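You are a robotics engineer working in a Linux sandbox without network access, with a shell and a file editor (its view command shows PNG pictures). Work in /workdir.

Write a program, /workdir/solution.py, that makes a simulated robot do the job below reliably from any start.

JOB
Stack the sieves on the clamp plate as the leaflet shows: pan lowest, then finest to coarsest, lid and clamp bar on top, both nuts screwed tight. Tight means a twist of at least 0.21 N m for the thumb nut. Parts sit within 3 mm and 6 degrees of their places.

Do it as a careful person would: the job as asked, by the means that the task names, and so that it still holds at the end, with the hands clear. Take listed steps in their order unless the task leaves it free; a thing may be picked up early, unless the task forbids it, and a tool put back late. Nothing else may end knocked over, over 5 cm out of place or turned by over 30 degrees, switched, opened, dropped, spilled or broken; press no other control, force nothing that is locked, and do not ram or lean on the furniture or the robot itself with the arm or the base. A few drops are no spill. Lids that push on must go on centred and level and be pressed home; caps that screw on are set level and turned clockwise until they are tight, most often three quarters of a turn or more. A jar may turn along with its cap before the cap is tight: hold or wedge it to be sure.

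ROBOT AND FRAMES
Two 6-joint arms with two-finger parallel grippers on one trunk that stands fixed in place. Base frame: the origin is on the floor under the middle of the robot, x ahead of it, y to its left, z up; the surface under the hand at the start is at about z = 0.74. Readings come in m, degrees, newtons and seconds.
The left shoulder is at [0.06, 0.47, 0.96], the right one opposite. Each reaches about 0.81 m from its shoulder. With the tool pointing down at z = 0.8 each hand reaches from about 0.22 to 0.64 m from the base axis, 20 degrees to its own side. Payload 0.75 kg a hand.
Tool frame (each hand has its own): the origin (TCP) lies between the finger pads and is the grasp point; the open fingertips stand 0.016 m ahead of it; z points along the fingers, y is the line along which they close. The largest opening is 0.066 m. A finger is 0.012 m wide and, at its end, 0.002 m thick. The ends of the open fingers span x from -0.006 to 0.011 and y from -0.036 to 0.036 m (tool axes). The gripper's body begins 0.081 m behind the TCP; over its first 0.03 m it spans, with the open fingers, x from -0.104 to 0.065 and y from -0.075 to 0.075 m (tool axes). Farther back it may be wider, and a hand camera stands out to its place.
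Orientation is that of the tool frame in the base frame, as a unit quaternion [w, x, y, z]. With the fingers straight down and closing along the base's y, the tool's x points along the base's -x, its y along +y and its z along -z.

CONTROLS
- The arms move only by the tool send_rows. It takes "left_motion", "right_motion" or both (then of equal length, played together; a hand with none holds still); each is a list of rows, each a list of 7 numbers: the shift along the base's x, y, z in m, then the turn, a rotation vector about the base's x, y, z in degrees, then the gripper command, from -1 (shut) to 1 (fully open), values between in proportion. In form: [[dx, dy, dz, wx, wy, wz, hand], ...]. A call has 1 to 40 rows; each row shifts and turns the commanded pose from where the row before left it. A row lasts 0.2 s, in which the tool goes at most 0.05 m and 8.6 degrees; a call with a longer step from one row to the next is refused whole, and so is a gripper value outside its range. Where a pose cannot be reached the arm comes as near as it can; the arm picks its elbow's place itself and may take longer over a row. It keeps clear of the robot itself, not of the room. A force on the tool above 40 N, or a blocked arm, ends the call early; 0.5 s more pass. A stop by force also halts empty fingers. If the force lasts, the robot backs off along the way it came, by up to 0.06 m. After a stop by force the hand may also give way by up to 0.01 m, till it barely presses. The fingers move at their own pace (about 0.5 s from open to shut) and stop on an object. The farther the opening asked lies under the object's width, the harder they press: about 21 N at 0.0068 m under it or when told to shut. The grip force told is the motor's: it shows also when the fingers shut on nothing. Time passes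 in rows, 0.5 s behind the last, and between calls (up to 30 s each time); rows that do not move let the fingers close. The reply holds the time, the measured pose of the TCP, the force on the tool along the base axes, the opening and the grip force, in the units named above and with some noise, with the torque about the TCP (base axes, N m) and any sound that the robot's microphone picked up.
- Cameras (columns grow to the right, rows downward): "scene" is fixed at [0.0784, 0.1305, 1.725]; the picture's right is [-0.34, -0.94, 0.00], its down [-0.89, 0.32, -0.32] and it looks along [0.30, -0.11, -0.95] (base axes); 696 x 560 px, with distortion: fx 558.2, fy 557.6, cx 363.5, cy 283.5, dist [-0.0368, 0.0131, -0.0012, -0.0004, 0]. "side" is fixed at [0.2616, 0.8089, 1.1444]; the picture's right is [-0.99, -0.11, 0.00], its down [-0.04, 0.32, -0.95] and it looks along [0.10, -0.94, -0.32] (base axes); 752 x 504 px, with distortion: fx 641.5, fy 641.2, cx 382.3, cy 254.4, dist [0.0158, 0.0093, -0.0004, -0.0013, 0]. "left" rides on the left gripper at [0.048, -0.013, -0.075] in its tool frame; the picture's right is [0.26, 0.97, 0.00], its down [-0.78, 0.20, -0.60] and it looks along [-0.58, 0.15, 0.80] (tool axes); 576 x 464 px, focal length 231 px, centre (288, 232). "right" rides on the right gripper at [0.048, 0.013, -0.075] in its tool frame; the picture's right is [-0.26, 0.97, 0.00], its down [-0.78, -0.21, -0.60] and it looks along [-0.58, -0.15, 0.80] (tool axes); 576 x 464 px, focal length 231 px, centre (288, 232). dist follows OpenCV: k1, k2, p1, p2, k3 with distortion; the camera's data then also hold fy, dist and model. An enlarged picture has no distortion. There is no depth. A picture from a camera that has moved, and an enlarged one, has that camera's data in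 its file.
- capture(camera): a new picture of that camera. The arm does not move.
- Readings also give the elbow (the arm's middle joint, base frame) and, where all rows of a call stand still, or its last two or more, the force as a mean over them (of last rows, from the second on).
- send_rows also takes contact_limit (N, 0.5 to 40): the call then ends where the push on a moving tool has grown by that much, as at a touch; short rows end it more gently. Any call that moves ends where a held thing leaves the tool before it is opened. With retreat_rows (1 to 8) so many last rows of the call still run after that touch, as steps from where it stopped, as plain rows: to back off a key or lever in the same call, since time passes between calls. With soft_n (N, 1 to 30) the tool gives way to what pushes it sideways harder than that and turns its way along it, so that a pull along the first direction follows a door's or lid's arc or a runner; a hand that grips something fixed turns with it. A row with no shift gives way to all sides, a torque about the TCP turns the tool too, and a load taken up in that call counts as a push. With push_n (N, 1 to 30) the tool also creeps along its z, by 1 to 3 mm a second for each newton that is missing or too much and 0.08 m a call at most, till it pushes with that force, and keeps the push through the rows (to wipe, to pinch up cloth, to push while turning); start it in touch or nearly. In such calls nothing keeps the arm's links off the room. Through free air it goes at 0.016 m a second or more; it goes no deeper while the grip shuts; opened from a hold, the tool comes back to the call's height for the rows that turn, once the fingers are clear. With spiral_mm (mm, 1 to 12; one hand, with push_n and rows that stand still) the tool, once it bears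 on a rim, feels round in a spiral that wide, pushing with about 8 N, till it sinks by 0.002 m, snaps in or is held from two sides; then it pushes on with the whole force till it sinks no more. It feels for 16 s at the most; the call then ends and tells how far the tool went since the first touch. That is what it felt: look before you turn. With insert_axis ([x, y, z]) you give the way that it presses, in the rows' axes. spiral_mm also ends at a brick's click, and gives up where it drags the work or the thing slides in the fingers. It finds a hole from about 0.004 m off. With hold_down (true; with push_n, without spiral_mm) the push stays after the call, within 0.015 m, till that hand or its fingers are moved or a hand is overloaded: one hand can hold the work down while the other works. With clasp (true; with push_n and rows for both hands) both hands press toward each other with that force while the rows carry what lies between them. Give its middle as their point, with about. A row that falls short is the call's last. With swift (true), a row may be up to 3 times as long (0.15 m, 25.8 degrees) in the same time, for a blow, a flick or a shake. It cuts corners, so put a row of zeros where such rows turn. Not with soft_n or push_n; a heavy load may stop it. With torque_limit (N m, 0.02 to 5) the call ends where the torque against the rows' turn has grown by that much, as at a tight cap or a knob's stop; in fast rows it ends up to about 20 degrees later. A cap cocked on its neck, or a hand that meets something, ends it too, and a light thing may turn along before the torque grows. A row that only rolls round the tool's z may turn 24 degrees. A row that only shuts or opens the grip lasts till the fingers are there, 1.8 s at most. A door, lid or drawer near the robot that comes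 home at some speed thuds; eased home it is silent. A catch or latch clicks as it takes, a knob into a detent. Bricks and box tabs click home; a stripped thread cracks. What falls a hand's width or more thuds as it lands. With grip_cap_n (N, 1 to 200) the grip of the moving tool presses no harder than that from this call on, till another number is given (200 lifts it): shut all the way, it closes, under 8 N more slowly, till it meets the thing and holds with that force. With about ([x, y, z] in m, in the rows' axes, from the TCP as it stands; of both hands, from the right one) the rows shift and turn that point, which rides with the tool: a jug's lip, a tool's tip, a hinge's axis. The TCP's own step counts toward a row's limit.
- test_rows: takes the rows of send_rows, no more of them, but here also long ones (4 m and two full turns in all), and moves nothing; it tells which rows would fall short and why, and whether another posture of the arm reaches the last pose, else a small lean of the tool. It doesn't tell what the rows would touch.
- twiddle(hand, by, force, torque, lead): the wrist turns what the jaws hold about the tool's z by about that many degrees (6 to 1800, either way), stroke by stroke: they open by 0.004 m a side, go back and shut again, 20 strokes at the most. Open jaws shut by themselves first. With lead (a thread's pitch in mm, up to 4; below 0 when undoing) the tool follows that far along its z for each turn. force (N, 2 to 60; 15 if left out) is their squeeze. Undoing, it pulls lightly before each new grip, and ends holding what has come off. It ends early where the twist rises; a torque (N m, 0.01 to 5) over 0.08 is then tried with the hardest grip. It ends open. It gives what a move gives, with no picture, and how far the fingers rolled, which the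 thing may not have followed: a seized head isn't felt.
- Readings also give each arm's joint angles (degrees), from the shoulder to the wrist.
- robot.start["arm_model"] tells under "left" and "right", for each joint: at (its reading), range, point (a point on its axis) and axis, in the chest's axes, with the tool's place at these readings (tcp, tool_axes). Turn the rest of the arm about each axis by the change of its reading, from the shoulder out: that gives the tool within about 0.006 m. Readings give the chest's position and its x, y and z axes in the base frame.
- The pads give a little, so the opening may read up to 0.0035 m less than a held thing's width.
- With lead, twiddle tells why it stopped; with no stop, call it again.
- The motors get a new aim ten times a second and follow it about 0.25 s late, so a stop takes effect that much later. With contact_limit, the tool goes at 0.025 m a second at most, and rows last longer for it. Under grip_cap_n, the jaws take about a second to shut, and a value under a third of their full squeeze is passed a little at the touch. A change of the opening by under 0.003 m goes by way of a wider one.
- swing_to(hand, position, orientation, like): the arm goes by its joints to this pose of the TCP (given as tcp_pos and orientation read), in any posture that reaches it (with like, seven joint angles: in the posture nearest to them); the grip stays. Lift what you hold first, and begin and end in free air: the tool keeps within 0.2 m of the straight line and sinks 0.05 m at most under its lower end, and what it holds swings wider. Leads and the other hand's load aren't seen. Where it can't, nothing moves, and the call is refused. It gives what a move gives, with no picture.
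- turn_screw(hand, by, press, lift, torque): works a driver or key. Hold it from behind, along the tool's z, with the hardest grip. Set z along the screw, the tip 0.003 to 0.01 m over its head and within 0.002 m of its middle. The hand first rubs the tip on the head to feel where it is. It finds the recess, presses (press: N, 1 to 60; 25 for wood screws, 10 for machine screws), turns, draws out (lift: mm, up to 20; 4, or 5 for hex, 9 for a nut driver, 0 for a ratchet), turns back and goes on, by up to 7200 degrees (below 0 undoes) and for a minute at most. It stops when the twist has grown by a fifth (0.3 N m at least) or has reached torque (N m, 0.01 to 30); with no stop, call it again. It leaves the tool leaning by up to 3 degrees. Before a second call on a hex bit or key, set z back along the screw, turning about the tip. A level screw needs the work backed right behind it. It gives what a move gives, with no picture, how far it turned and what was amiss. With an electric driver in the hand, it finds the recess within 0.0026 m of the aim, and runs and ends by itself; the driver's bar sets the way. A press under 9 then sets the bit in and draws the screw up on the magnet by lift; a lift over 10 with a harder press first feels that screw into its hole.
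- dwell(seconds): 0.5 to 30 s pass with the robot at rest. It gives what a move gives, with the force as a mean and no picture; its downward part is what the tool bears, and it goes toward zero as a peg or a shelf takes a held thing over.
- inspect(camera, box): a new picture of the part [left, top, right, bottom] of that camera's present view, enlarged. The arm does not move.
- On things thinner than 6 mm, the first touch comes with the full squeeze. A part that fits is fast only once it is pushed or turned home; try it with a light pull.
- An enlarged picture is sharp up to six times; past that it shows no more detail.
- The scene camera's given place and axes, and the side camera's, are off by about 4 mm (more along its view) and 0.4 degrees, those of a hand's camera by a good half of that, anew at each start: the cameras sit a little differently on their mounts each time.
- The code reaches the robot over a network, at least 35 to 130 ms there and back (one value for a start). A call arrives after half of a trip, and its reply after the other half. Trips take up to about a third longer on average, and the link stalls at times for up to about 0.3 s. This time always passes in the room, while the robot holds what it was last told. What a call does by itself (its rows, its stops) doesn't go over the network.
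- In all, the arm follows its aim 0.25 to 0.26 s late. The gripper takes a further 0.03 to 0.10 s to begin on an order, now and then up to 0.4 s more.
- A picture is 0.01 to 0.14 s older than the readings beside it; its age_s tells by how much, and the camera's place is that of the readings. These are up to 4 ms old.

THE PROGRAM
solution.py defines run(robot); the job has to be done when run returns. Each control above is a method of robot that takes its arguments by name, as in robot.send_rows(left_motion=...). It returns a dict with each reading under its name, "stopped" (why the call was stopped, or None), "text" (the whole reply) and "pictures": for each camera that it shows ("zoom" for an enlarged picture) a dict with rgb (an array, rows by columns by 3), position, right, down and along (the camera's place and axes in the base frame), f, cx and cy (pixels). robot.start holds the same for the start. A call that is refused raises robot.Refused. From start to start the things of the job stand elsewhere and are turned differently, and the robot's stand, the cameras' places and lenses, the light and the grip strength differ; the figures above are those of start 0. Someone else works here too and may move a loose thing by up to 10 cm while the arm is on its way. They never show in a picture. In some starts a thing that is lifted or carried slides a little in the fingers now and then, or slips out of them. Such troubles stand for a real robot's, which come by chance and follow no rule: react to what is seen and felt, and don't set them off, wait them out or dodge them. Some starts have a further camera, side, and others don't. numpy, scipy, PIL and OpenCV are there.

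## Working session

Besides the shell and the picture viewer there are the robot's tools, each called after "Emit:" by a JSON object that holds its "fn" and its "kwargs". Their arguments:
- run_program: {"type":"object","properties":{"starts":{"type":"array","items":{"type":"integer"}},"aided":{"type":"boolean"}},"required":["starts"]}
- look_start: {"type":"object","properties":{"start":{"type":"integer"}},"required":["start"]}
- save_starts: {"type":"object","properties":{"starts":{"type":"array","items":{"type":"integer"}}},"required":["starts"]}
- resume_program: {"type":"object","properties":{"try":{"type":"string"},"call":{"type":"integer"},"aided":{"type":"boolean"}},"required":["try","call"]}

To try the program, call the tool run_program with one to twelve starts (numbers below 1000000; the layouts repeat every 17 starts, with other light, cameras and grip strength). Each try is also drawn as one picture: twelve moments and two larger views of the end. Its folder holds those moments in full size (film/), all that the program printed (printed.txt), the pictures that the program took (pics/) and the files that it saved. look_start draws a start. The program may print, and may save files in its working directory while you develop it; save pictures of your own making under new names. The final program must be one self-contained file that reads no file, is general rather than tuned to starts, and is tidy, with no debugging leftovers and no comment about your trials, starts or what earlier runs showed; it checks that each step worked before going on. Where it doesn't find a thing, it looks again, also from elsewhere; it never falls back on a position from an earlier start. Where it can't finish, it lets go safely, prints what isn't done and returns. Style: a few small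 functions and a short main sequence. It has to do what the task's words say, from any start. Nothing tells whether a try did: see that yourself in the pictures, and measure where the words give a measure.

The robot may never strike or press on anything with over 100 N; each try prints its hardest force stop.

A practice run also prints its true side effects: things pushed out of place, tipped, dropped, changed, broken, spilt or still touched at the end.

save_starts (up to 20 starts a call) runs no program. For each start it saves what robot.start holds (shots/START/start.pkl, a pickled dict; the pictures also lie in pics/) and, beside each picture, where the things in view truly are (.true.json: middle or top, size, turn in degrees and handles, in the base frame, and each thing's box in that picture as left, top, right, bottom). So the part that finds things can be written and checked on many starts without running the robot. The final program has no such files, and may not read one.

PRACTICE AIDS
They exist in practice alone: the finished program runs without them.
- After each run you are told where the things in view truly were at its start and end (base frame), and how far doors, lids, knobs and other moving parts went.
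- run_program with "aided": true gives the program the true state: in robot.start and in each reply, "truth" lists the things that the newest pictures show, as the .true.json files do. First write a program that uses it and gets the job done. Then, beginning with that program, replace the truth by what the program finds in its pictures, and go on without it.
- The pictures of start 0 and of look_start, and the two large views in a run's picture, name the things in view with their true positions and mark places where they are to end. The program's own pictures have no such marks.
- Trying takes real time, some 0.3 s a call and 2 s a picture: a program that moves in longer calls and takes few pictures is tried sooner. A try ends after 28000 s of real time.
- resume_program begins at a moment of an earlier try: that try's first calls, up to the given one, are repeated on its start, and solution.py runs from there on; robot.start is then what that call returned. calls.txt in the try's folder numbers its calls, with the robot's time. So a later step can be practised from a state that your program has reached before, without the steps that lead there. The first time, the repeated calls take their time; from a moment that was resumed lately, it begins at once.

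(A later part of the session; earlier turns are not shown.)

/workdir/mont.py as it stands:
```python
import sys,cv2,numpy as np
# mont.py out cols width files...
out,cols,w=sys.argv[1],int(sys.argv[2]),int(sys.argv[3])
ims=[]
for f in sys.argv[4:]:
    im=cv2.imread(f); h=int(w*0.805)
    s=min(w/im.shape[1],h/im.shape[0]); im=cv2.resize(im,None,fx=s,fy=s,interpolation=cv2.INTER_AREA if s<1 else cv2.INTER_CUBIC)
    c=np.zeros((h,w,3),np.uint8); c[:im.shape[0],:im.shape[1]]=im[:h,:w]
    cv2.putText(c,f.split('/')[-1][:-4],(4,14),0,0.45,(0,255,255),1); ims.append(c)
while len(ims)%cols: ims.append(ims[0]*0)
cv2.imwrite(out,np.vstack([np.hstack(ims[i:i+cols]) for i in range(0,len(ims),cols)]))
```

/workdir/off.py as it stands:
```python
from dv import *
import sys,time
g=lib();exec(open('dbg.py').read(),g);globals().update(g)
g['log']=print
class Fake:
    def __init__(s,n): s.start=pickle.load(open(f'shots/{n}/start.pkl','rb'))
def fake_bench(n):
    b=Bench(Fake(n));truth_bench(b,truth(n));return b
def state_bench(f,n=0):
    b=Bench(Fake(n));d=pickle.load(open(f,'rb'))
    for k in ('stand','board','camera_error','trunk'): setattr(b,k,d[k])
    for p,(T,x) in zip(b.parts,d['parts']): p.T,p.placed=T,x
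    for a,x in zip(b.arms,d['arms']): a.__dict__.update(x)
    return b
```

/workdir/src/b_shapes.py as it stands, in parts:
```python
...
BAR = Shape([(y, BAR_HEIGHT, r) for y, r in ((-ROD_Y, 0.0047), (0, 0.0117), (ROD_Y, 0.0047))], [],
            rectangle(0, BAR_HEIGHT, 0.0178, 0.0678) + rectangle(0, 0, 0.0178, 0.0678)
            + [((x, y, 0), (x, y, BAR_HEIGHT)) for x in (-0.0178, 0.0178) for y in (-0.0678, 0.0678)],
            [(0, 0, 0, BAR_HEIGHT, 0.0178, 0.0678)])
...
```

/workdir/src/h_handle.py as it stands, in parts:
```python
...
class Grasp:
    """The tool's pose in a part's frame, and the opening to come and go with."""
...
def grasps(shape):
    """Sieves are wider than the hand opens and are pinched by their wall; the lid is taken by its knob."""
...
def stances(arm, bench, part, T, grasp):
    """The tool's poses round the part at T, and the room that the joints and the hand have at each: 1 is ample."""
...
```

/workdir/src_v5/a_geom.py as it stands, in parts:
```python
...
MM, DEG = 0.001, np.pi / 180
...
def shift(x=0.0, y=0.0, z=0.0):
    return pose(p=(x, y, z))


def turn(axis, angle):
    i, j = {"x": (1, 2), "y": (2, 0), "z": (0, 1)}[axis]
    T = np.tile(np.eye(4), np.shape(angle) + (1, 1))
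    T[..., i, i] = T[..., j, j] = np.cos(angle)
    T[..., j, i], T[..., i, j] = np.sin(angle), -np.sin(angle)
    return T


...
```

```bash
cd /workdir; awk '/DROPPING clamp/{p=1} p' runs/045_start178/log.txt | grep -v "locate 0\.[0-3]" | sed -n 8,75p | cut -c1-200; echo; tail -32 runs/045_start182/log.txt | cut -c1-170
```

```text
307 d1247 locate 0.75 n249 [7.0 0.6 -19.0 0.9 -2.0 1.2] ERR clamp  [-1.0 -2.3 1.0] tilt 2.2/0
307 d1248 locate 0.73 n266 [4.2 0.4 -3.2 2.3 -11.9 1.4] ERR clamp  [-0.8 -2.2 0.3] tilt 3.7/0
308 d1249 locate 0.74 n268 [3.2 1.8 -2.2 11.6 -9.2 0.9] ERR clamp  [-1.1 -2.3 1.3] tilt 2.3/0
308 d1250 locate 0.74 n268 [1.3 1.9 -2.9 11.5 5.4 0.8] ERR clamp  [-0.8 -2.3 0.6] tilt 2.6/0
308 d1251 locate 0.65 n307 [-3.8 -0.8 15.1 3.3 -1.2 1.9] ERR clamp  [-5.9 -3.5 18.4] tilt 16.6/0
308 d1252 locate 0.76 n269 [1.6 -1.3 -3.7 -10.4 5.0 1.6] ERR clamp  [-0.6 -2.2 -0.2] tilt 3.5/0
309 d1253 locate 0.75 n269 [3.6 -1.3 -3.6 -10.2 -9.7 1.3] ERR clamp  [-0.7 -2.2 -0.1] tilt 3.3/0
309 d1254 locate 0.70 n266 [6.5 0.2 -5.6 0.5 -26.6 1.0] ERR clamp  [-1.2 -2.3 1.7] tilt 3.4/0
309 d1255 locate 0.73 n268 [6.1 2.4 -5.8 15.8 -25.7 1.1] ERR clamp  [-1.1 -2.3 1.5] tilt 2.5/0
309 d1256 locate 0.71 n267 [4.1 3.8 -5.6 24.5 -11.2 0.8] ERR clamp  [-1.2 -2.2 1.7] tilt 4.5/0
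310 d1257 locate 0.70 n267 [1.6 3.7 -5.3 24.0 7.0 0.0] ERR clamp  [-1.2 -2.3 2.0] tilt 5.1/0
310 d1258 locate 0.65 n307 [-4.3 1.1 12.0 14.4 8.1 2.5] ERR clamp  [-6.1 -3.6 19.1] tilt 16.6/0
310 d1259 locate 0.64 n307 [-4.9 -1.2 11.6 -2.0 13.3 0.2] ERR clamp  [-6.0 -3.6 18.7] tilt 16.8/0
310 d1260 locate 0.61 n305 [0.5 -1.8 -3.4 -12.1 7.1 0.4] ERR clamp  [-1.4 -2.4 3.7] tilt 17.9/0
311 d1261 locate 0.57 n309 [-1.2 -3.5 8.6 -15.8 -7.4 -0.2] ERR clamp  [-5.0 -3.1 15.7] tilt 20.7/0
311 d1262 locate 0.74 n268 [4.4 -3.3 -6.7 -24.7 -11.6 1.1] ERR clamp  [-0.8 -2.3 0.6] tilt 4.1/0
311 d1263 locate 0.75 n269 [6.4 -1.8 -6.8 -14.5 -26.1 0.9] ERR clamp  [-0.9 -2.2 0.5] tilt 3.2/0
311 d1264 locate 0.52 n260 [5.5 -0.4 3.7 2.7 -24.5 1.2] ERR clamp  [-3.4 -3.1 14.6] tilt 20.6/0
311 d1265 locate 0.46 n262 [5.6 2.1 -0.2 14.2 -22.8 -2.8] ERR clamp  [-2.8 -2.9 10.8] tilt 18.2/0
312 d1266 locate 0.53 n267 [4.4 3.1 -2.5 24.1 -23.9 0.4] ERR clamp  [-3.1 -3.3 8.5] tilt 14.5/0
312 d1267 locate 0.45 n269 [1.7 0.5 -1.9 18.4 -4.3 -4.5] ERR clamp  [-3.1 -5.9 8.9] tilt 26.7/0
312 d1268 locate 0.50 n310 [-1.3 2.8 2.5 21.8 5.8 0.8] ERR clamp  [-4.3 -3.5 13.3] tilt 23.9/0
313 d1269 locate 0.56 n268 [1.9 2.9 -6.5 17.3 8.6 5.5] ERR clamp  [0.1 -2.3 4.1] tilt 31.2/0
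313 d1270 locate 0.61 n268 [0.8 0.5 -5.2 4.4 13.7 2.9] ERR clamp  [-0.3 -2.4 5.3] tilt 31.6/0
313 d1271 locate 0.63 n267 [2.2 -2.1 -7.8 -16.1 8.3 -2.9] ERR clamp  [0.4 -2.2 2.8] tilt 31.3/0
313 d1272 locate 0.50 n312 [-0.5 -1.0 -0.3 -16.2 4.7 3.0] ERR clamp  [-3.4 -0.3 10.3] tilt 28.7/0
313 d1273 locate 0.41 n271 [1.2 -1.4 -0.2 -13.1 -5.4 7.4] ERR clamp  [-3.5 -0.4 10.4] tilt 31.8/0
314 d1274 locate 0.43 n269 [3.2 -2.0 0.5 -14.9 -21.5 4.4] ERR clamp  [-4.0 -1.2 11.3] tilt 22.8/0
314 d1275 locate 0.54 n261 [9.3 -2.1 -11.9 -19.2 -20.7 4.9] ERR clamp  [1.0 -2.0 -1.0] tilt 19.0/0
314 d1276 locate 0.76 n106 [1.2 0.2 0.0 0.1 0.3 -0.0] ERR thumb  [-0.2 -0.6 0.5] tilt 0.4/0
315 d1277 locate 0.67 n103 [0.5 -0.2 -0.0 -0.0 0.1 -0.0] ERR thumb  [0.7 0.1 0.5] tilt 0.1/0
315 spotted [('clamp bar', [0.452, 0.009, 0.75]), ('left nut', [0.539, -0.135, 0.75]), ('right nut', [0.609, -0.245, 0.75])]
316 == clamp bar -0.6 right 10
324 relay 1.143687120876663 [[ 1.   -0.02  0.    0.41]
 [ 0.02  1.    0.    0.  ]
 [ 0.    0.    1.    0.76]
 [ 0.    0.    0.    1.  ]]
325 d1278 locate 0.71 n101 [-1.7 -0.3 0.7 -1.3 1.2 -0.2] ERR clamp  [-2.2 -2.3 0.3] tilt 0.3/0
326 d1279 locate 0.70 n128 [-1.8 0.5 -4.7 -1.2 2.5 -0.2] ERR clamp  [-2.2 -1.6 0.9] tilt 1.1/0
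326 d1280 locate 0.70 n128 [-1.8 0.1 0.0 -1.2 -12.5 -0.0] ERR clamp  [-2.2 -2.0 0.6] tilt 1.1/0
326 d1281 locate 0.70 n127 [-1.8 0.0 0.0 11.7 -5.4 -0.3] ERR clamp  [-2.3 -2.0 0.6] tilt 0.6/0
326 d1282 locate 0.71 n101 [-1.6 -0.3 -0.3 11.6 8.3 -0.4] ERR clamp  [-2.2 -2.4 0.2] tilt 0.6/0
327 d1283 locate 0.72 n101 [-1.6 -0.4 -0.4 -1.3 15.5 -0.4] ERR clamp  [-2.1 -2.4 0.2] tilt 1.0/0
327 d1284 locate 0.71 n101 [-1.6 -0.2 -0.2 -14.3 8.3 -0.1] ERR clamp  [-2.2 -2.2 0.4] tilt 0.7/0
327 d1285 locate 0.70 n127 [-1.8 0.1 0.1 -14.1 -5.5 0.2] ERR clamp  [-2.3 -2.0 0.7] tilt 0.6/0
327 d1286 locate 0.70 n126 [-1.8 0.1 -0.9 -1.2 -27.0 0.1] ERR clamp  [-2.2 -2.0 0.6] tilt 1.5/0
327 d1287 locate 0.70 n127 [-1.9 0.5 -0.6 16.3 -21.1 -0.4] ERR clamp  [-2.2 -1.6 0.8] tilt 1.7/0
328 d1288 locate 0.70 n126 [-1.8 -0.0 -0.9 27.3 -7.2 -0.6] ERR clamp  [-2.2 -2.1 0.5] tilt 0.7/0
328 d1289 locate 0.70 n127 [-1.7 -0.2 -1.0 27.3 10.8 -0.7] ERR clamp  [-2.2 -2.2 0.4] tilt 0.3/0
328 d1290 locate 0.70 n101 [-1.3 -1.1 -1.6 16.4 23.4 -0.5] ERR clamp  [-2.0 -3.1 -0.1] tilt 2.3/0
328 d1291 locate 0.60 n100 [-0.5 -0.7 -1.3 -1.0 18.7 -0.5] ERR clamp  [-1.8 -2.7 0.1] tilt 12.8/0
329 d1292 locate 0.72 n101 [-1.5 -0.4 -1.2 -18.9 24.3 -0.4] ERR clamp  [-2.1 -2.4 0.2] tilt 1.5/0
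329 d1295 locate 0.70 n126 [-1.8 0.1 -0.8 -18.8 -21.5 0.5] ERR clamp  [-2.2 -1.9 0.6] tilt 1.3/0
330 d1296 locate 0.53 n145 [17.6 -1.3 14.5 9.9 19.3 10.1] ERR clamp  [20.7 -3.2 14.5] tilt 63.0/0
330 d1297 locate 0.68 n126 [-2.2 1.8 -0.5 21.1 -33.2 -0.7] ERR clamp  [-2.4 -0.2 1.7] tilt 4.3/0
330 d1298 locate 0.52 n124 [-2.2 3.3 -6.2 31.3 -18.6 0.0] ERR clamp  [-2.5 1.7 -4.0] tilt 6.6/0
330 d1299 locate 0.41 n118 [-2.6 4.9 -19.5 21.8 1.7 -0.5] ERR clamp  [-3.1 4.4 -17.5] tilt 21.7/0
330 d1301 locate 0.45 n129 [-0.1 5.4 0.1 19.7 17.8 2.3] ERR clamp  [-2.2 3.4 2.0] tilt 22.7/0
331 d1302 locate 0.49 n128 [-0.3 2.9 0.1 2.9 24.6 1.1] ERR clamp  [-2.3 0.6 2.1] tilt 22.4/0
332 d1308 locate 0.71 n127 [-0.2 0.6 0.0 -0.0 0.3 0.0] ERR clamp  [-2.3 -1.6 0.3] tilt 0.1/0
332 at grasp [-2.1 -1.0 0.3 0.1 0.1 -0.3]
332 shut [6.2 4.8 1.0 -0.0 -0.1 0.8] 0.0349 33.3
333 d1309 locate 0.79 n176 [6.3 2.6 0.8 -0.4 -0.3 0.1] ERR clamp  [-2.8 -2.3 0.3] tilt 0.2/0
333 slid [-6.3 -2.5 -0.8]
333 down [0.2 0.5 13.0]
333 down [-0.3 -0.6 10.1]
333 down [-0.4 0.3 6.6]
333 down [0.5 -0.8 5.7]

118 above [-0.3 0.9 24.4 0.0 -0.2 0.0]
118 down [-0.3 0.9 24.4]
118 down [-0.9 0.6 19.7]
119 down [-1.1 0.6 18.9]
119 down [-0.9 0.6 18.0]
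119 down [-0.8 0.4 15.1]
119 down [-0.3 0.5 11.9]
119 down [-0.3 0.5 8.9]
119 down [-1.1 0.5 7.0]
119 down [-0.9 0.4 4.1]
119 down [-0.7 0.3 3.2]
119 down [0.4 0.3 2.9]
119 down [0.6 0.3 2.9]
119 d247 locate 0.90 n99 [-0.1 -1.2 -0.7 0.6 0.5 0.0] ERR sieve  [-3.8 0.8 1.2] tilt 2.3/0
119 left [0.5 -0.9 2.2] 2.3
119 ##### state443.pkl putting on the left nut t= None 03:28:35
120 d248 locate 0.70 n337 [0.1 -0.1 0.0 0.1 -0.1 -0.0]
120 stand moved 0.19412359368888749
120 ##### state447.pkl putting on the right nut t= None 03:28:44
121 d249 locate 0.69 n337 [0.1 -0.1 0.0 0.1 -0.1 0.0]
121 stand moved 0.17417024338160664
121 ##### state449.pkl tightening the left nut t= None 03:28:49
122 d250 locate 0.70 n337 [0.1 -0.1 0.0 0.1 -0.1 0.0]
122 stand moved 0.15980329471121416
122 ##### state451.pkl tightening the right nut t= None 03:28:54
122 d251 locate 0.70 n337 [0.1 -0.1 0.0 0.1 -0.1 0.0]
122 stand moved 0.17324929476411524
123 d252 locate 0.70 n337 [0.1 -0.1 0.0 0.1 -0.1 0.0]
123 stand moved 0.17578929150656494
123 ##### state455.pkl end t= None 03:29:06
123 FINAL scene [('sieve pan', [0.536, -0.145, 0.785], 0), ('finest sieve', [0.536, -0.145, 0.811], 0), ('fine sieve', [0.536, -0.145, 0.837], 0), ('medium sieve', [0.537
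123 FINAL side [('sieve pan', [0.536, -0.145, 0.785], 0), ('finest sieve', [0.536, -0.145, 0.811], 0), ('fine sieve', [0.536, -0.145, 0.837], 0), ('medium sieve', [0.537,
```

```bash
cd /workdir; grep FINAL runs/045_start182/log.txt | head -1 | cut -c330-520; awk '/DROPPING clamp/{p=1} p' runs/045_start178/log.txt | awk '$1>=333 && $1<=346' | grep -v "locate" | cut -c1-260 | head -70; for d in runs/04[0-5]_*; do awk -v d=$d '/^[0-9]* == /{p=$3} p=="clamp" && /^[0-9]* down/{l=$0} p=="clamp" && /^[0-9]* left \[/{printf "%s %s %s", d, l, $0}' $d/log.txt; grep FINAL $d/log.txt | head -1 | grep -o "'clamp bar[^)]*"; done | cut -c6-140 | grep down
```

```text
lamp bar', [0.538, -0.146, 0.941], 2), ('thumb nut', [0.325, -0.208, 0.748], 0), ('thumb nut', [0.457, -0.481, 0.748], 0)]
333 slid [-6.3 -2.5 -0.8]
333 down [0.2 0.5 13.0]
333 down [-0.3 -0.6 10.1]
333 down [-0.4 0.3 6.6]
333 down [0.5 -0.8 5.7]
333 down [0.9 -1.0 5.8]
333 down [0.4 -1.0 5.6]
333 down [0.4 -0.9 5.7]
333 down [0.4 -0.8 5.7]
333 down [0.5 -0.9 5.7]
334 d1310 sight 0.62 n31 [0.5 0.4 -0.4 0.1 -0.0 -0.1] vague 0.76 sag [0.4 0.1 0.1 0.0 0.0 0.0]
340 at grasp [-0.1 0.1 -0.6 0.1 0.2 0.2]
340 shut [0.0 0.3 -0.6 0.1 0.0 0.2] 0.0351 33.6
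341 slid [-2.5 2.2 1.5]
342 above [-0.5 0.2 24.9 -0.0 0.0 -0.1]
342 down [-0.5 0.2 24.9]
342 down [0.2 -0.3 19.7]
342 down [-0.3 0.1 18.8]
342 down [0.3 -0.5 18.8]
342 down [0.3 -0.9 18.2]
342 down [-0.1 -0.5 18.2]
342 down [-0.3 -0.1 18.0]
342 down [-0.1 0.0 18.0]
342 down [0.2 -0.3 17.9]
342 down [0.1 -0.3 17.9]
343 stalled [('sieve pan', [0.537, 0.005, 0.785], 0), ('finest sieve', [0.536, 0.005, 0.811], 0), ('fine sieve', [0.536, 0.005, 0.837], 0), ('medium sieve', [0.536, 0.006, 0.863], 0), ('coarse sieve', [0.536, 0.006, 0.889], 0), ('coarsest sieve', [0.536, 0.005
344 above [-0.0 -0.0 24.7 -0.2 0.0 -0.1]
344 down [-0.0 -0.0 24.7]
344 down [0.1 0.1 22.4]
344 down [-0.1 0.3 20.0]
344 down [-0.3 0.5 19.5]
344 down [-0.3 0.3 19.3]
344 down [-0.1 0.6 14.4]
344 down [0.3 0.7 13.1]
344 down [0.3 0.8 12.9]
344 down [0.2 0.9 12.9]
344 down [0.4 0.8 12.9]
344 down [0.5 0.7 12.9]
344 down [0.6 0.7 13.0]
345 stalled [('sieve pan', [0.537, 0.005, 0.785], 0), ('finest sieve', [0.536, 0.005, 0.811], 0), ('fine sieve', [0.536, 0.005, 0.837], 0), ('medium sieve', [0.536, 0.006, 0.863], 0), ('coarse sieve', [0.536, 0.006, 0.889], 0), ('coarsest sieve', [0.536, 0.005
345 TROUBLE the left hand has no room with the clamp bar attempt>put_on>place>seat>stance
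345 TROUBLE the clamp bar is stuck attempt>clear_hands>lift
346 stand moved 0.8665283492133611
040_start102 70 down [0.2 0.2 0.9] 70 left [0.9 0.7 -0.6] 0.2runs/040_start103 63 down [0.1 0.3 1.0] 63 left [-0.9 -0.2 -0.7] 0.2runs/0
043_start144 101 down [-0.2 0.3 1.6] 101 left [0.4 0.2 -0.4] 0.9'clamp bar', [0.54, 0.003, 0.938], 0
043_start145 105 down [0.1 0.3 0.8] 105 left [-0.1 0.4 -0.8] 0.1'clamp bar', [0.488, -0.045, 0.938], 0
043_start146 121 down [0.2 -0.1 3.0] 121 left [-0.3 0.6 -0.2] 0.2'clamp bar', [0.488, -0.043, 0.938], 0
043_start147 93 down [0.8 0.4 2.3] 93 left [-0.1 -1.2 -0.2] 0.8'clamp bar', [0.492, -0.044, 0.938], 0
043_start148 111 down [-0.4 -0.2 0.3] 112 left [0.8 -0.7 -0.6] 0.1'clamp bar', [0.537, -0.144, 0.938], 0
043_start149 146 down [0.2 0.1 2.6] 147 left [-0.4 1.2 -1.4] 0.2'clamp bar', [0.539, -0.093, 0.938], 0
043_start150 98 down [-0.0 0.0 0.9] 99 left [0.7 0.9 -0.4] 0.4'clamp bar', [0.536, 0.006, 0.938], 0
043_start151 88 down [-0.2 -0.4 0.7] 89 left [0.1 -0.2 -0.7] 0.6'clamp bar', [0.49, 0.006, 0.938], 0
043_start152 98 down [0.1 -2.0 1.6] 99 left [-1.2 -1.1 -0.3] 0.6'clamp bar', [0.488, 0.005, 0.938], 0
043_start153 90 down [0.7 1.7 1.8] 90 left [-1.0 -0.4 -0.3] 0.3'clamp bar', [0.489, -0.045, 0.938], 0
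044_start155 893 down [-0.4 0.5 1.3] 893 left [-0.9 -0.7 -0.7] 0.3'clamp bar', [0.486, 0.004, 0.938], 0
044_start157 241 down [-0.1 -1.2 3.2] 242 left [0.6 -1.2 2.7] 2.3runs/044_start157 251 down [-0.1 -0.2 3.5] 252 left [0.3 -0.3 3.6] 5.8
045_start167 165 down [-1.1 1.4 8.1] 166 left [0.2 -0.1 -0.2] 0.2'clamp bar', [0.537, 0.006, 0.938], 0
045_start170 450 down [0.6 -1.5 0.5] 450 left [-0.8 -1.1 -0.5] 0.6'clamp bar', [0.486, -0.045, 0.938], 0
045_start172 195 down [-0.3 -0.0 3.7] 195 left [-0.6 0.3 -1.3] 0.6'clamp bar', [0.486, 0.004, 0.938], 0
045_start177 377 down [-0.1 -0.1 4.0] 378 left [0.9 0.1 -0.6] 0.3'clamp bar', [0.538, 0.005, 0.938], 0
045_start182 119 down [0.6 0.3 2.9] 119 left [0.5 -0.9 2.2] 2.3'clamp bar', [0.538, -0.146, 0.941], 2
```

```bash
cd /workdir; ls runs/045_start182/end* runs/045_start178/end* runs/045_start178/stall*; python3 mont.py /tmp/m.png 3 560 runs/045_start182/d247.jpg runs/045_start182/end*.jpg runs/045_start178/end*.jpg  runs/045_start178/d1309.jpg
```

```text
runs/045_start178/end_scene.jpg
runs/045_start178/end_side.jpg
runs/045_start178/stall1344.jpg
runs/045_start178/stall1346.jpg
runs/045_start178/stall800.jpg
runs/045_start178/stall803.jpg
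runs/045_start182/end_scene.jpg
runs/045_start182/end_side.jpg
```

View /tmp/m.png

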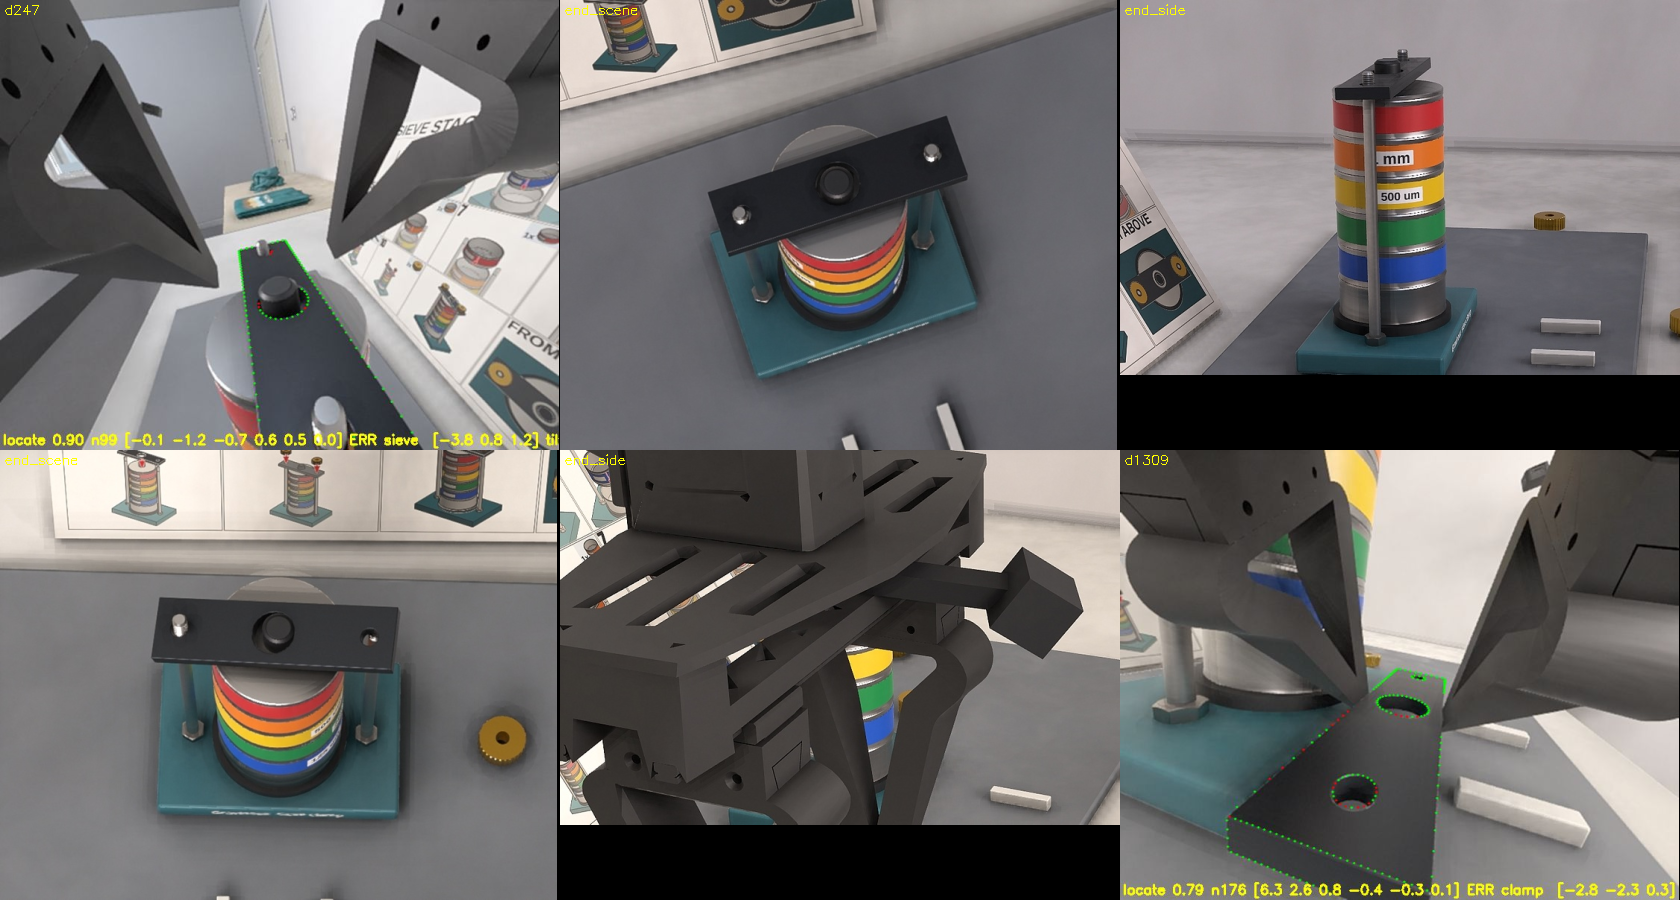

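```bash
cd /workdir; for d in runs/03[3-9]_* runs/04[0-5]_*; do [ -f $d/log.txt ] || continue; o=$(awk '/^[0-9]* == /{p=$3} p=="clamp" && /stalled/{printf "STALL(%s) ", l} p=="clamp" && /^[0-9]* down/{l=$NF} p=="clamp" && /^[0-9]* left \[/{printf "down %s left %s %s %s %s | ", l, $3,$4,$5,$6}' $d/log.txt); [ -n "$o" ] && echo "${d:5} $o $(grep FINAL $d/log.txt | head -1 | grep -o "'clamp bar[^)]*" | cut -d, -f4-)"; done; grep -h stalled runs/045_start178/log.txt | tail -2 | cut -c230-500; python3 mont.py /tmp/m.png 2 750 runs/045_start178/stall134*.jpg runs/045_start178/d1344.jpg runs/045_start178/d1346.jpg
```

```text
034_start21 STALL(22.8]) down 0.3] left [0.4 0.5 -0.9] 0.5 |  
037_start23 down 3.0] left [0.3 -0.5 0.9] 0.3 |  
037_start46 down 1.1] left [0.6 0.5 0.6] 1.8 |  
038_start19 down 0.9] left [-0.2 -0.7 -0.4] 0.3 |  
038_start20 STALL(19.9]) STALL(20.3])  
038_start30 down 1.5] left [-0.1 0.4 -0.5] 0.4 |  
038_start33 down 0.7] left [-1.1 -0.4 -1.3] 0.3 |  
039_start18 down 0.5] left [-0.6 0.1 -0.9] 0.2 |  
039_start20 down 1.4] left [0.8 -0.9 -0.8] 0.4 |  
039_start24 down 3.7] left [-0.4 0.9 -0.4] 0.3 |  
039_start25 down 1.6] left [0.3 0.0 -0.4] 0.4 |  
039_start26 down 0.9] left [-0.8 1.0 -0.2] 0.9 |  
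039_start27 down 2.1] left [0.9 -0.4 -0.0] 0.3 |  
039_start28 down 1.3] left [-0.5 -2.0 1.1] 1.2 |  
039_start31 down 2.6] left [-0.2 -0.5 -0.3] 0.3 |  
039_start38 STALL(5.5]) STALL(7.1])  
039_start40 down 0.8] left [0.6 0.5 -0.9] 0.4 |  
039_start63 down 1.6] left [-0.9 -0.6 -0.5] 0.3 |  
040_start102 down 0.9] left [0.9 0.7 -0.6] 0.2 |  
040_start103 down 1.0] left [-0.9 -0.2 -0.7] 0.2 |  
040_start104 down 0.4] left [-0.8 0.8 -0.9] 0.3 |  
040_start105 down 0.6] left [0.1 0.2 -0.5] 0.4 |  
040_start107 down 0.5] left [-0.5 1.0 -1.1] 0.6 |  
040_start108 down 2.9] left [0.5 0.1 -1.2] 0.3 |  
040_start109 down 1.8] left [0.9 -1.1 -0.8] 0.6 |  
040_start110 down 1.1] left [1.2 0.2 -0.6] 0.4 |  
040_start111 down 3.9] left [0.6 -0.2 -0.6] 0.2 |  
040_start112 down 1.1] left [1.4 0.4 -0.3] 0.5 |  
040_start32 down 1.4] left [-0.3 1.2 -0.0] 0.4 |  
040_start38 down 2.8] left [-0.6 1.1 -0.4] 0.4 |  
041_start106 down 2.6] left [0.2 0.4 -0.3] 0.7 |  
041_start113 down 1.5] left [-0.4 -0.3 -0.4] 0.1 |  
041_start114 down 0.9] left [1.0 0.7 -0.5] 0.3 |  
041_start115 down 1.7] left [-0.8 0.5 -0.4] 0.2 |  
041_start116 down 0.8] left [-0.8 1.2 -0.3] 0.2 |  
041_start117 down 0.6] left [-0.7 0.4 -0.5] 0.4 |  
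041_start118 down 8.3] left [-1.0 1.1 -0.4] 0.1 |  
041_start122 down 0.3] left [0.5 -0.1 -0.5] 0.0 |  
041_start123 STALL(19.3]) STALL(18.7]) down 2.2] left [-0.1 1.1 -0.4] 0.4 |  
041_start125 down 0.9] left [0.4 0.3 -0.5] 0.2 |  
041_start126 down 1.6] left [0.4 0.2 -0.3] 0.2 |  
041_start127 down 2.8] left [-0.8 0.0 2.1] 0.4 |  
042_start131 down 2.3] left [0.3 -0.6 0.3] 0.5 |  
042_start132 down 1.1] left [-1.2 -1.0 -0.0] 0.3 |  
042_start133 down 3.8] left [-1.2 0.8 -0.4] 0.1 |  
042_start134 down 3.3] left [-1.1 0.2 2.0] 0.3 |  
042_start135 down 0.9] left [-0.7 0.7 -0.7] 0.2 |  
042_start136 down 0.8] left [-0.8 -0.8 -0.5] 0.3 |  
042_start137 down 0.4] left [0.4 -0.0 -1.7] 0.6 |  
042_start138 down 2.1] left [-0.7 1.0 -0.6] 0.8 |  
042_start139 down 0.2] left [-0.3 -0.1 -0.6] 0.2 |  
042_start140 down 3.8] left [-0.3 -0.4 -0.4] 0.4 |  
042_start141 down 1.8] left [-0.4 -0.5 -0.5] 0.4 |  
042_start142 down 4.0] left [0.7 0.1 1.8] 3.9 |  
043_start137 down 0.8] left [-0.0 -0.5 -0.8] 0.3 |   0.938], 0
043_start144 down 1.6] left [0.4 0.2 -0.4] 0.9 |   0.938], 0
043_start145 down 0.8] left [-0.1 0.4 -0.8] 0.1 |   0.938], 0
043_start146 STALL(19.6]) down 3.0] left [-0.3 0.6 -0.2] 0.2 |   0.938], 0
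043_start147 down 2.3] left [-0.1 -1.2 -0.2] 0.8 |   0.938], 0
043_start148 down 0.3] left [0.8 -0.7 -0.6] 0.1 |   0.938], 0
043_start149 STALL(19.3]) STALL(19.6]) down 2.6] left [-0.4 1.2 -1.4] 0.2 |   0.938], 0
043_start150 down 0.9] left [0.7 0.9 -0.4] 0.4 |   0.938], 0
043_start151 down 0.7] left [0.1 -0.2 -0.7] 0.6 |   0.938], 0
043_start152 down 1.6] left [-1.2 -1.1 -0.3] 0.6 |   0.938], 0
043_start153 down 1.8] left [-1.0 -0.4 -0.3] 0.3 |   0.938], 0
044_start155 down 1.3] left [-0.9 -0.7 -0.7] 0.3 |   0.938], 0
044_start157 down 3.2] left [0.6 -1.2 2.7] 2.3 | down 3.5] left [0.3 -0.3 3.6] 5.8 | down 4.5] left [0.6 -0.8 -0.2] 0.4 |   0.938], 0
045_start167 down 8.1] left [0.2 -0.1 -0.2] 0.2 |   0.938], 0
045_start170 down 0.5] left [-0.8 -1.1 -0.5] 0.6 |   0.938], 0
045_start172 down 3.7] left [-0.6 0.3 -1.3] 0.6 |   0.938], 0
045_start177 down 4.0] left [0.9 0.1 -0.6] 0.3 |   0.938], 0
045_start178 STALL(17.9]) STALL(13.0])   0.946], 12
045_start182 down 2.9] left [0.5 -0.9 2.2] 2.3 |   0.941], 2
'coarsest sieve', [0.536, 0.005, 0.915], 0), ('sieve lid', [0.536, 0.005, 0.939], 0), ('clamp bar', [0.533, 0.007, 0.957], 1), ('sieve clamp plate', [0.537, 0.005, 0.851], 0), ('sieve kit board', [0.507, 0.005, 0.749], 0)] [0.5357, 0.0037, 0.768]
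'coarsest sieve', [0.536, 0.005, 0.915], 0), ('sieve lid', [0.536, 0.005, 0.939], 0), ('clamp bar', [0.534, 0.007, 0.946], 12), ('sieve clamp plate', [0.537, 0.005, 0.851], 0), ('sieve kit board', [0.507, 0.005, 0.749], 0)] [0.5357, 0.0037, 0.768]
```

View /tmp/m.png

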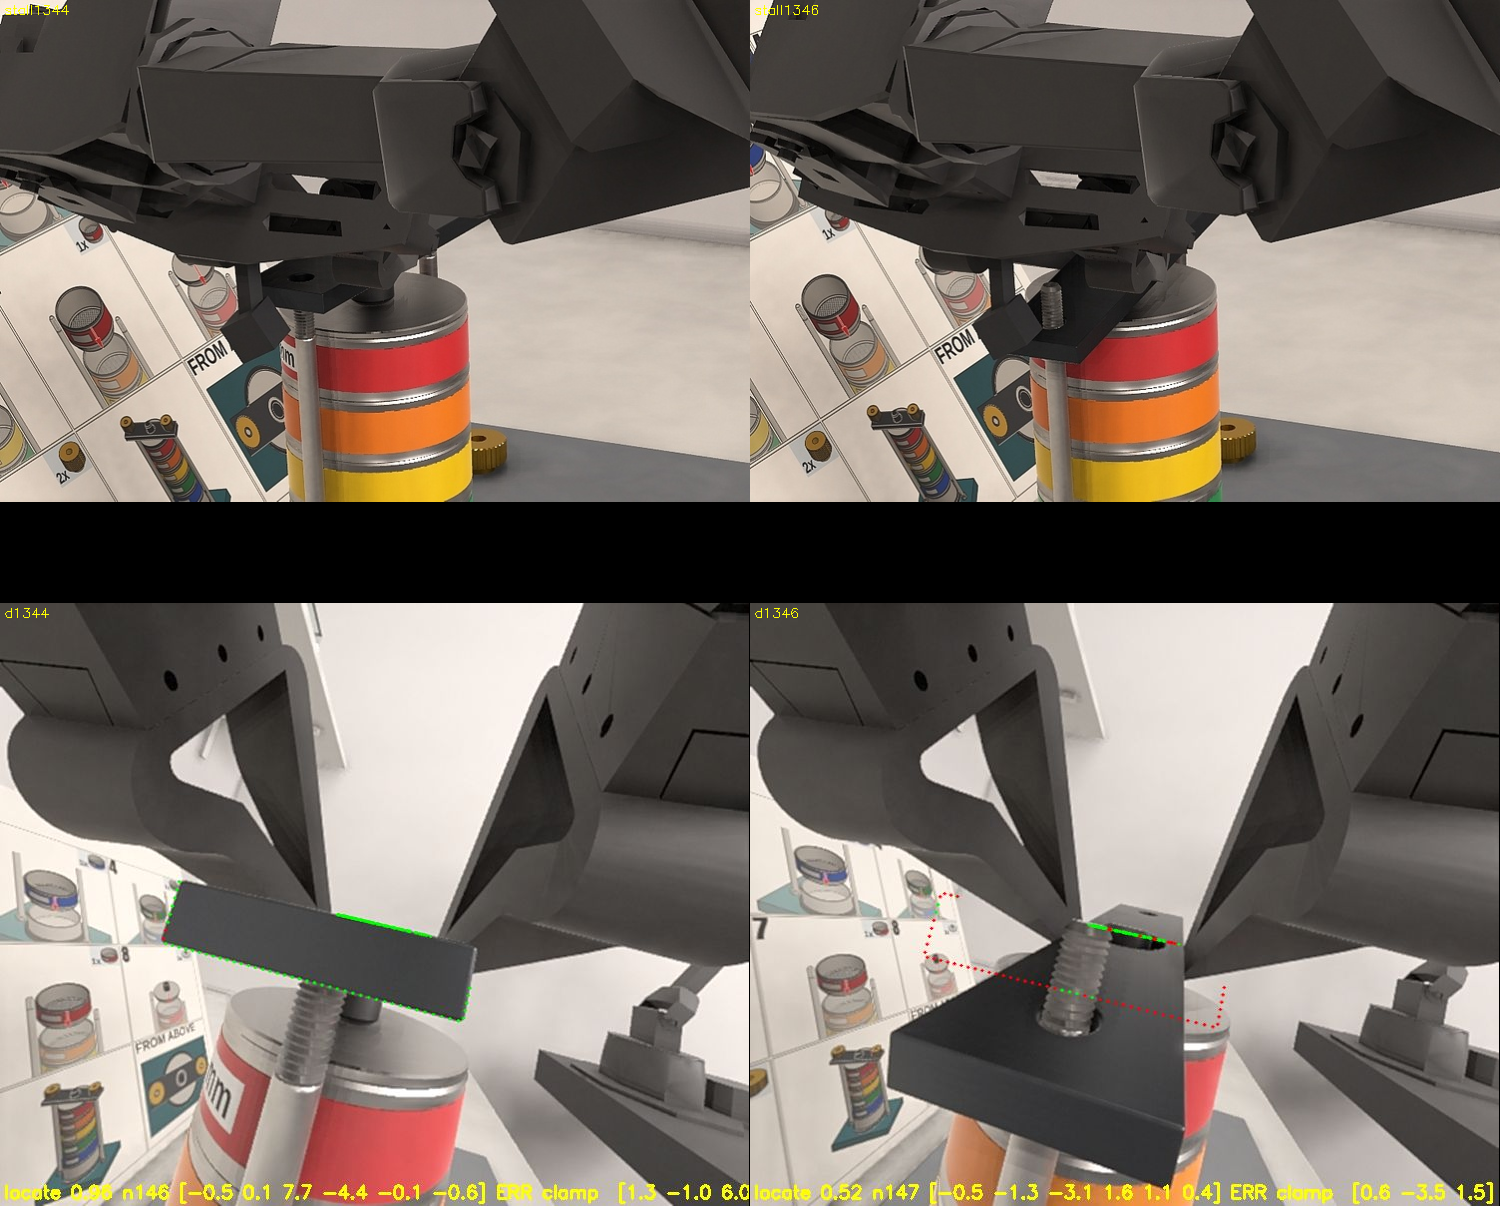

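```bash
cd /workdir; for d in runs/039_* runs/04[0-5]_*; do awk -v d=${d:5} '/^[0-9]* == /{p=$3; if(p=="clamp"){if(s)print s; s=$7" "$6" "$5" "d}} p=="clamp" && /stalled/{s=s" STALL"} p=="clamp" && / slid /{s=s" "$3$4$5} END{if(s)print s}' $d/log.txt; done | sort -n | grep -v "^10" | awk '$1>=50 || /STALL/' | cut -c1-100
cat > e3.py <<'E'
from off import *
import glob
g['log']=lambda *a:None
for s in (173,179,181,178):
    f=sorted(glob.glob(f'runs/045_start{s}/state*.pkl'),key=lambda f:int(f.split('state')[1][:-4]))[-1]
    b=state_bench(f);p=b.parts[7]
    p.T={173:shift(-.083,-.009,-.018),179:shift(-.084,.011,-.018),181:shift(-.075,.004,-.018)@turn('z',-5*DEG),178:shift(-.005,.002,.174)@turn('z',-6*DEG)@turn('x',-12*DEG)}[s];p.T=b.stand@p.T
    print(s)
    for off in (0,-.025,-.045):
      for arm in b.arms:
        out=[]
        for gr in grasps(BAR):
            G=Grasp(shift(y=off)@gr.T,gr.opening-.005)
            po,room=stances(arm,b,p,p.T,G)
            out.append('%.1f'%(room.max()))
        print(off,arm.name[0],' '.join(out))
E
python3 e3.py
```

```text
40 right 1.96 043_start149 STALL STALL
50 left 0.87 045_start184 [1.00.6-0.3]
50 left 1.52 041_start106
50 left 1.85 043_start146 STALL
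50 left 1.86 045_start171 [0.0-0.1-0.4]
50 right 1.81 039_start40
50 right 1.81 040_start108
50 right 1.81 041_start125
50 right 1.86 042_start142
55 left 1.22 045_start177 [0.21.8-1.0]
55 left 1.43 045_start173 [-0.10.2-0.1]
55 left 1.43 045_start177 [0.61.2-1.1]
55 left 1.54 042_start139
55 left 1.7 041_start116
55 left 1.71 040_start109
55 left 1.72 039_start24
55 left 1.73 041_start126
55 left 1.73 042_start140
55 left 1.74 045_start184 [-0.10.2-0.3]
55 left 1.75 039_start31
55 left 1.75 039_start38 STALL STALL
55 left 1.75 040_start105
55 left 1.75 041_start122
55 left 1.75 043_start150
55 left 1.76 039_start20
55 left 1.77 042_start133
55 left 1.77 044_start157 [-0.60.1-0.3]
55 left 1.77 044_start157 [0.20.3-0.3]
55 left 1.77 045_start167 [-0.11.6-0.1]
55 left 1.78 040_start38
55 right 1.46 042_start139
55 right 1.71 044_start161 [1.5-2.2-0.7]
55 right 1.72 040_start110
55 right 1.76 039_start25
55 right 1.77 045_start178 [-0.5-1.1-1.2]
55 right 1.78 041_start127
55 right 1.78 043_start144
60 left 1.76 044_start157 [0.60.6-0.2]
60 right 1.3 045_start177 [-1.3-3.18.4] theclampbar
60 right 1.3 045_start177 [-1.5-3.56.7] theclampbar
60 right 1.3 045_start177 [-2.0-3.28.2] theclampbar
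60 right 1.3 045_start177 [0.6-2.96.6] theclampbar
60 right 1.7 045_start167 [-0.2-2.1-1.5]
60 right 1.8 041_start123 STALL STALL
173
0 l -2.5 -2.5 -2.5 -2.5 -2.5 -2.5 -2.5 -2.5 -1.9 -2.0 -1.2 -1.0 -0.4 -0.4 -0.3 -0.2 -0.4 -0.0 -0.5 -0.2 -0.5 -0.4
0 r -2.5 -2.5 -2.5 -2.5 -2.2 -2.2 -1.2 -1.2 -0.2 -0.2 -0.1 -0.1 -0.1 0.2 -0.3 0.2 -0.4 -0.0 -0.5 -0.2 -0.5 -0.4
-0.025 l -2.5 -2.5 -2.2 -2.2 -1.2 -1.2 -0.2 -0.2 -0.2 -0.2 0.1 0.2 -0.1 0.2 -0.3 0.2 -0.4 -0.0 -0.4 -0.2 -0.5 -0.4
-0.025 r -1.5 -1.5 -0.4 -0.4 -0.3 -0.2 -0.3 -0.1 -0.3 -0.1 -0.3 -0.2 -0.3 -0.2 -0.3 -0.2 -0.4 -0.3 -0.5 -0.3 -0.5 -0.4
-0.045 l -1.0 -1.0 -0.4 -0.2 -0.3 -0.1 -0.3 0.2 -0.3 0.1 -0.3 0.1 -0.3 0.1 -0.3 0.0 -0.4 -0.0 -0.5 -0.2 -0.5 -0.4
-0.045 r -0.1 -0.1 0.2 0.3 0.2 0.3 0.2 0.3 0.2 0.2 0.1 0.2 -0.1 0.2 -0.3 0.2 -0.4 -0.0 -0.5 -0.2 -0.5 -0.4
179
0 l -2.5 -2.5 -2.5 -2.5 -1.7 -1.7 -0.7 -0.7 -0.1 -0.1 0.1 0.1 -0.0 0.4 -0.2 0.2 -0.3 0.0 -0.3 -0.1 -0.5 -0.3
0 r -3.6 -3.3 -0.8 -0.9 -2.5 -2.5 -2.5 -2.5 -2.3 -2.3 -1.4 -1.4 -0.5 -0.5 -0.3 -0.3 -0.3 -0.0 -0.3 -0.1 -0.5 -0.3
-0.025 l -1.0 -1.0 -0.3 -0.1 -0.3 0.0 -0.3 0.2 -0.3 0.2 -0.3 0.2 -0.3 0.2 -0.2 0.2 -0.3 0.0 -0.3 -0.1 -0.5 -0.3
-0.025 r -2.0 -2.2 -2.5 -2.5 -1.5 -1.5 -0.5 -0.5 -0.1 -0.1 0.1 0.2 -0.0 0.4 -0.2 0.2 -0.3 0.0 -0.3 -0.1 -0.5 -0.3
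-0.045 l 0.1 0.1 0.4 0.4 0.4 0.4 0.4 0.4 0.3 0.4 0.1 0.4 -0.0 0.4 -0.2 0.2 -0.3 0.0 -0.3 -0.1 -0.3 -0.2
-0.045 r -1.4 -1.4 -0.4 -0.3 -0.4 -0.1 -0.4 -0.1 -0.4 -0.2 -0.5 -0.2 -0.5 -0.2 -0.5 -0.3 -0.5 -0.3 -0.6 -0.3 -0.6 -0.4
181
0 l -1.0 -1.0 -2.5 -2.5 -2.5 -2.5 -2.5 -2.5 -1.6 -1.6 -1.6 -1.6 -1.7 -1.7 -1.1 -1.1 -0.8 -0.8 -0.8 -0.8 -1.0 -0.8
0 r -0.1 -0.1 -0.5 -0.5 -2.5 -2.5 -2.4 -2.4 -1.3 -1.3 -0.9 -0.9 -0.7 -0.6 -0.7 -0.7 -0.7 -0.7 -0.8 -0.7 -1.0 -0.7
-0.025 l -2.5 -2.5 -1.8 -1.8 -1.5 -1.5 -1.8 -1.8 -1.0 -1.0 -1.0 -0.6 -1.1 -0.6 -1.1 -0.7 -1.1 -0.8 -1.1 -0.9 -1.1 -1.1
-0.025 r -1.3 -1.3 -1.6 -1.6 -0.6 -0.6 -0.4 -0.4 -0.4 -0.4 -0.4 -0.4 -0.4 -0.4 -0.4 -0.4 -0.6 -0.4 -0.8 -0.4 -0.9 -0.5
-0.045 l -1.6 -1.6 -1.7 -1.7 -0.8 -0.8 -0.8 -0.8 -0.9 -0.8 -1.0 -0.8 -1.1 -0.8 -1.2 -0.8 -1.3 -0.8 -1.3 -0.9 -1.3 -1.1
-0.045 r -0.6 -0.6 -0.4 -0.3 -0.3 -0.1 -0.3 -0.1 -0.3 -0.2 -0.3 -0.2 -0.3 -0.2 -0.4 -0.2 -0.6 -0.2 -0.7 -0.3 -0.1 -0.0
178
0 l -2.5 -2.5 -2.5 -2.5 -2.5 -2.5 -2.5 -2.5 -2.5 -2.5 -2.5 -2.5 -0.8 -0.9 0.0 -0.0 0.6 0.5 1.0 1.0 1.0 1.0
0 r -2.5 -2.5 -2.5 -2.5 -2.5 -2.5 -2.5 -2.5 -2.5 -2.5 -2.5 -2.5 -2.5 -2.5 -2.5 -2.5 -0.8 -1.0 0.4 0.3 1.0 1.0
-0.025 l -2.5 -2.5 -2.5 -2.5 -2.5 -2.5 -2.5 -2.5 -1.9 -2.5 -0.5 -0.5 0.3 0.2 0.8 0.8 0.9 1.0 0.8 1.0 0.8 1.0
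-0.025 r -2.5 -2.5 -2.5 -2.5 -2.5 -2.5 -2.5 -2.5 -2.5 -2.5 -2.5 -2.5 -2.5 -2.5 -0.7 -0.9 0.5 0.4 1.0 1.0 1.0 1.0
-0.045 l -2.5 -2.5 -2.5 -2.5 -2.5 -2.5 -2.0 -2.5 -0.5 -0.5 0.3 0.2 0.8 0.8 1.0 1.0 1.0 1.0 1.0 1.0 1.0 1.0
-0.045 r -2.5 -2.5 -2.5 -2.5 -2.5 -2.5 -2.5 -2.5 -2.5 -2.5 -2.5 -2.5 -1.0 -1.3 0.4 0.2 1.0 1.0 1.0 1.0 1.0 1.0
```

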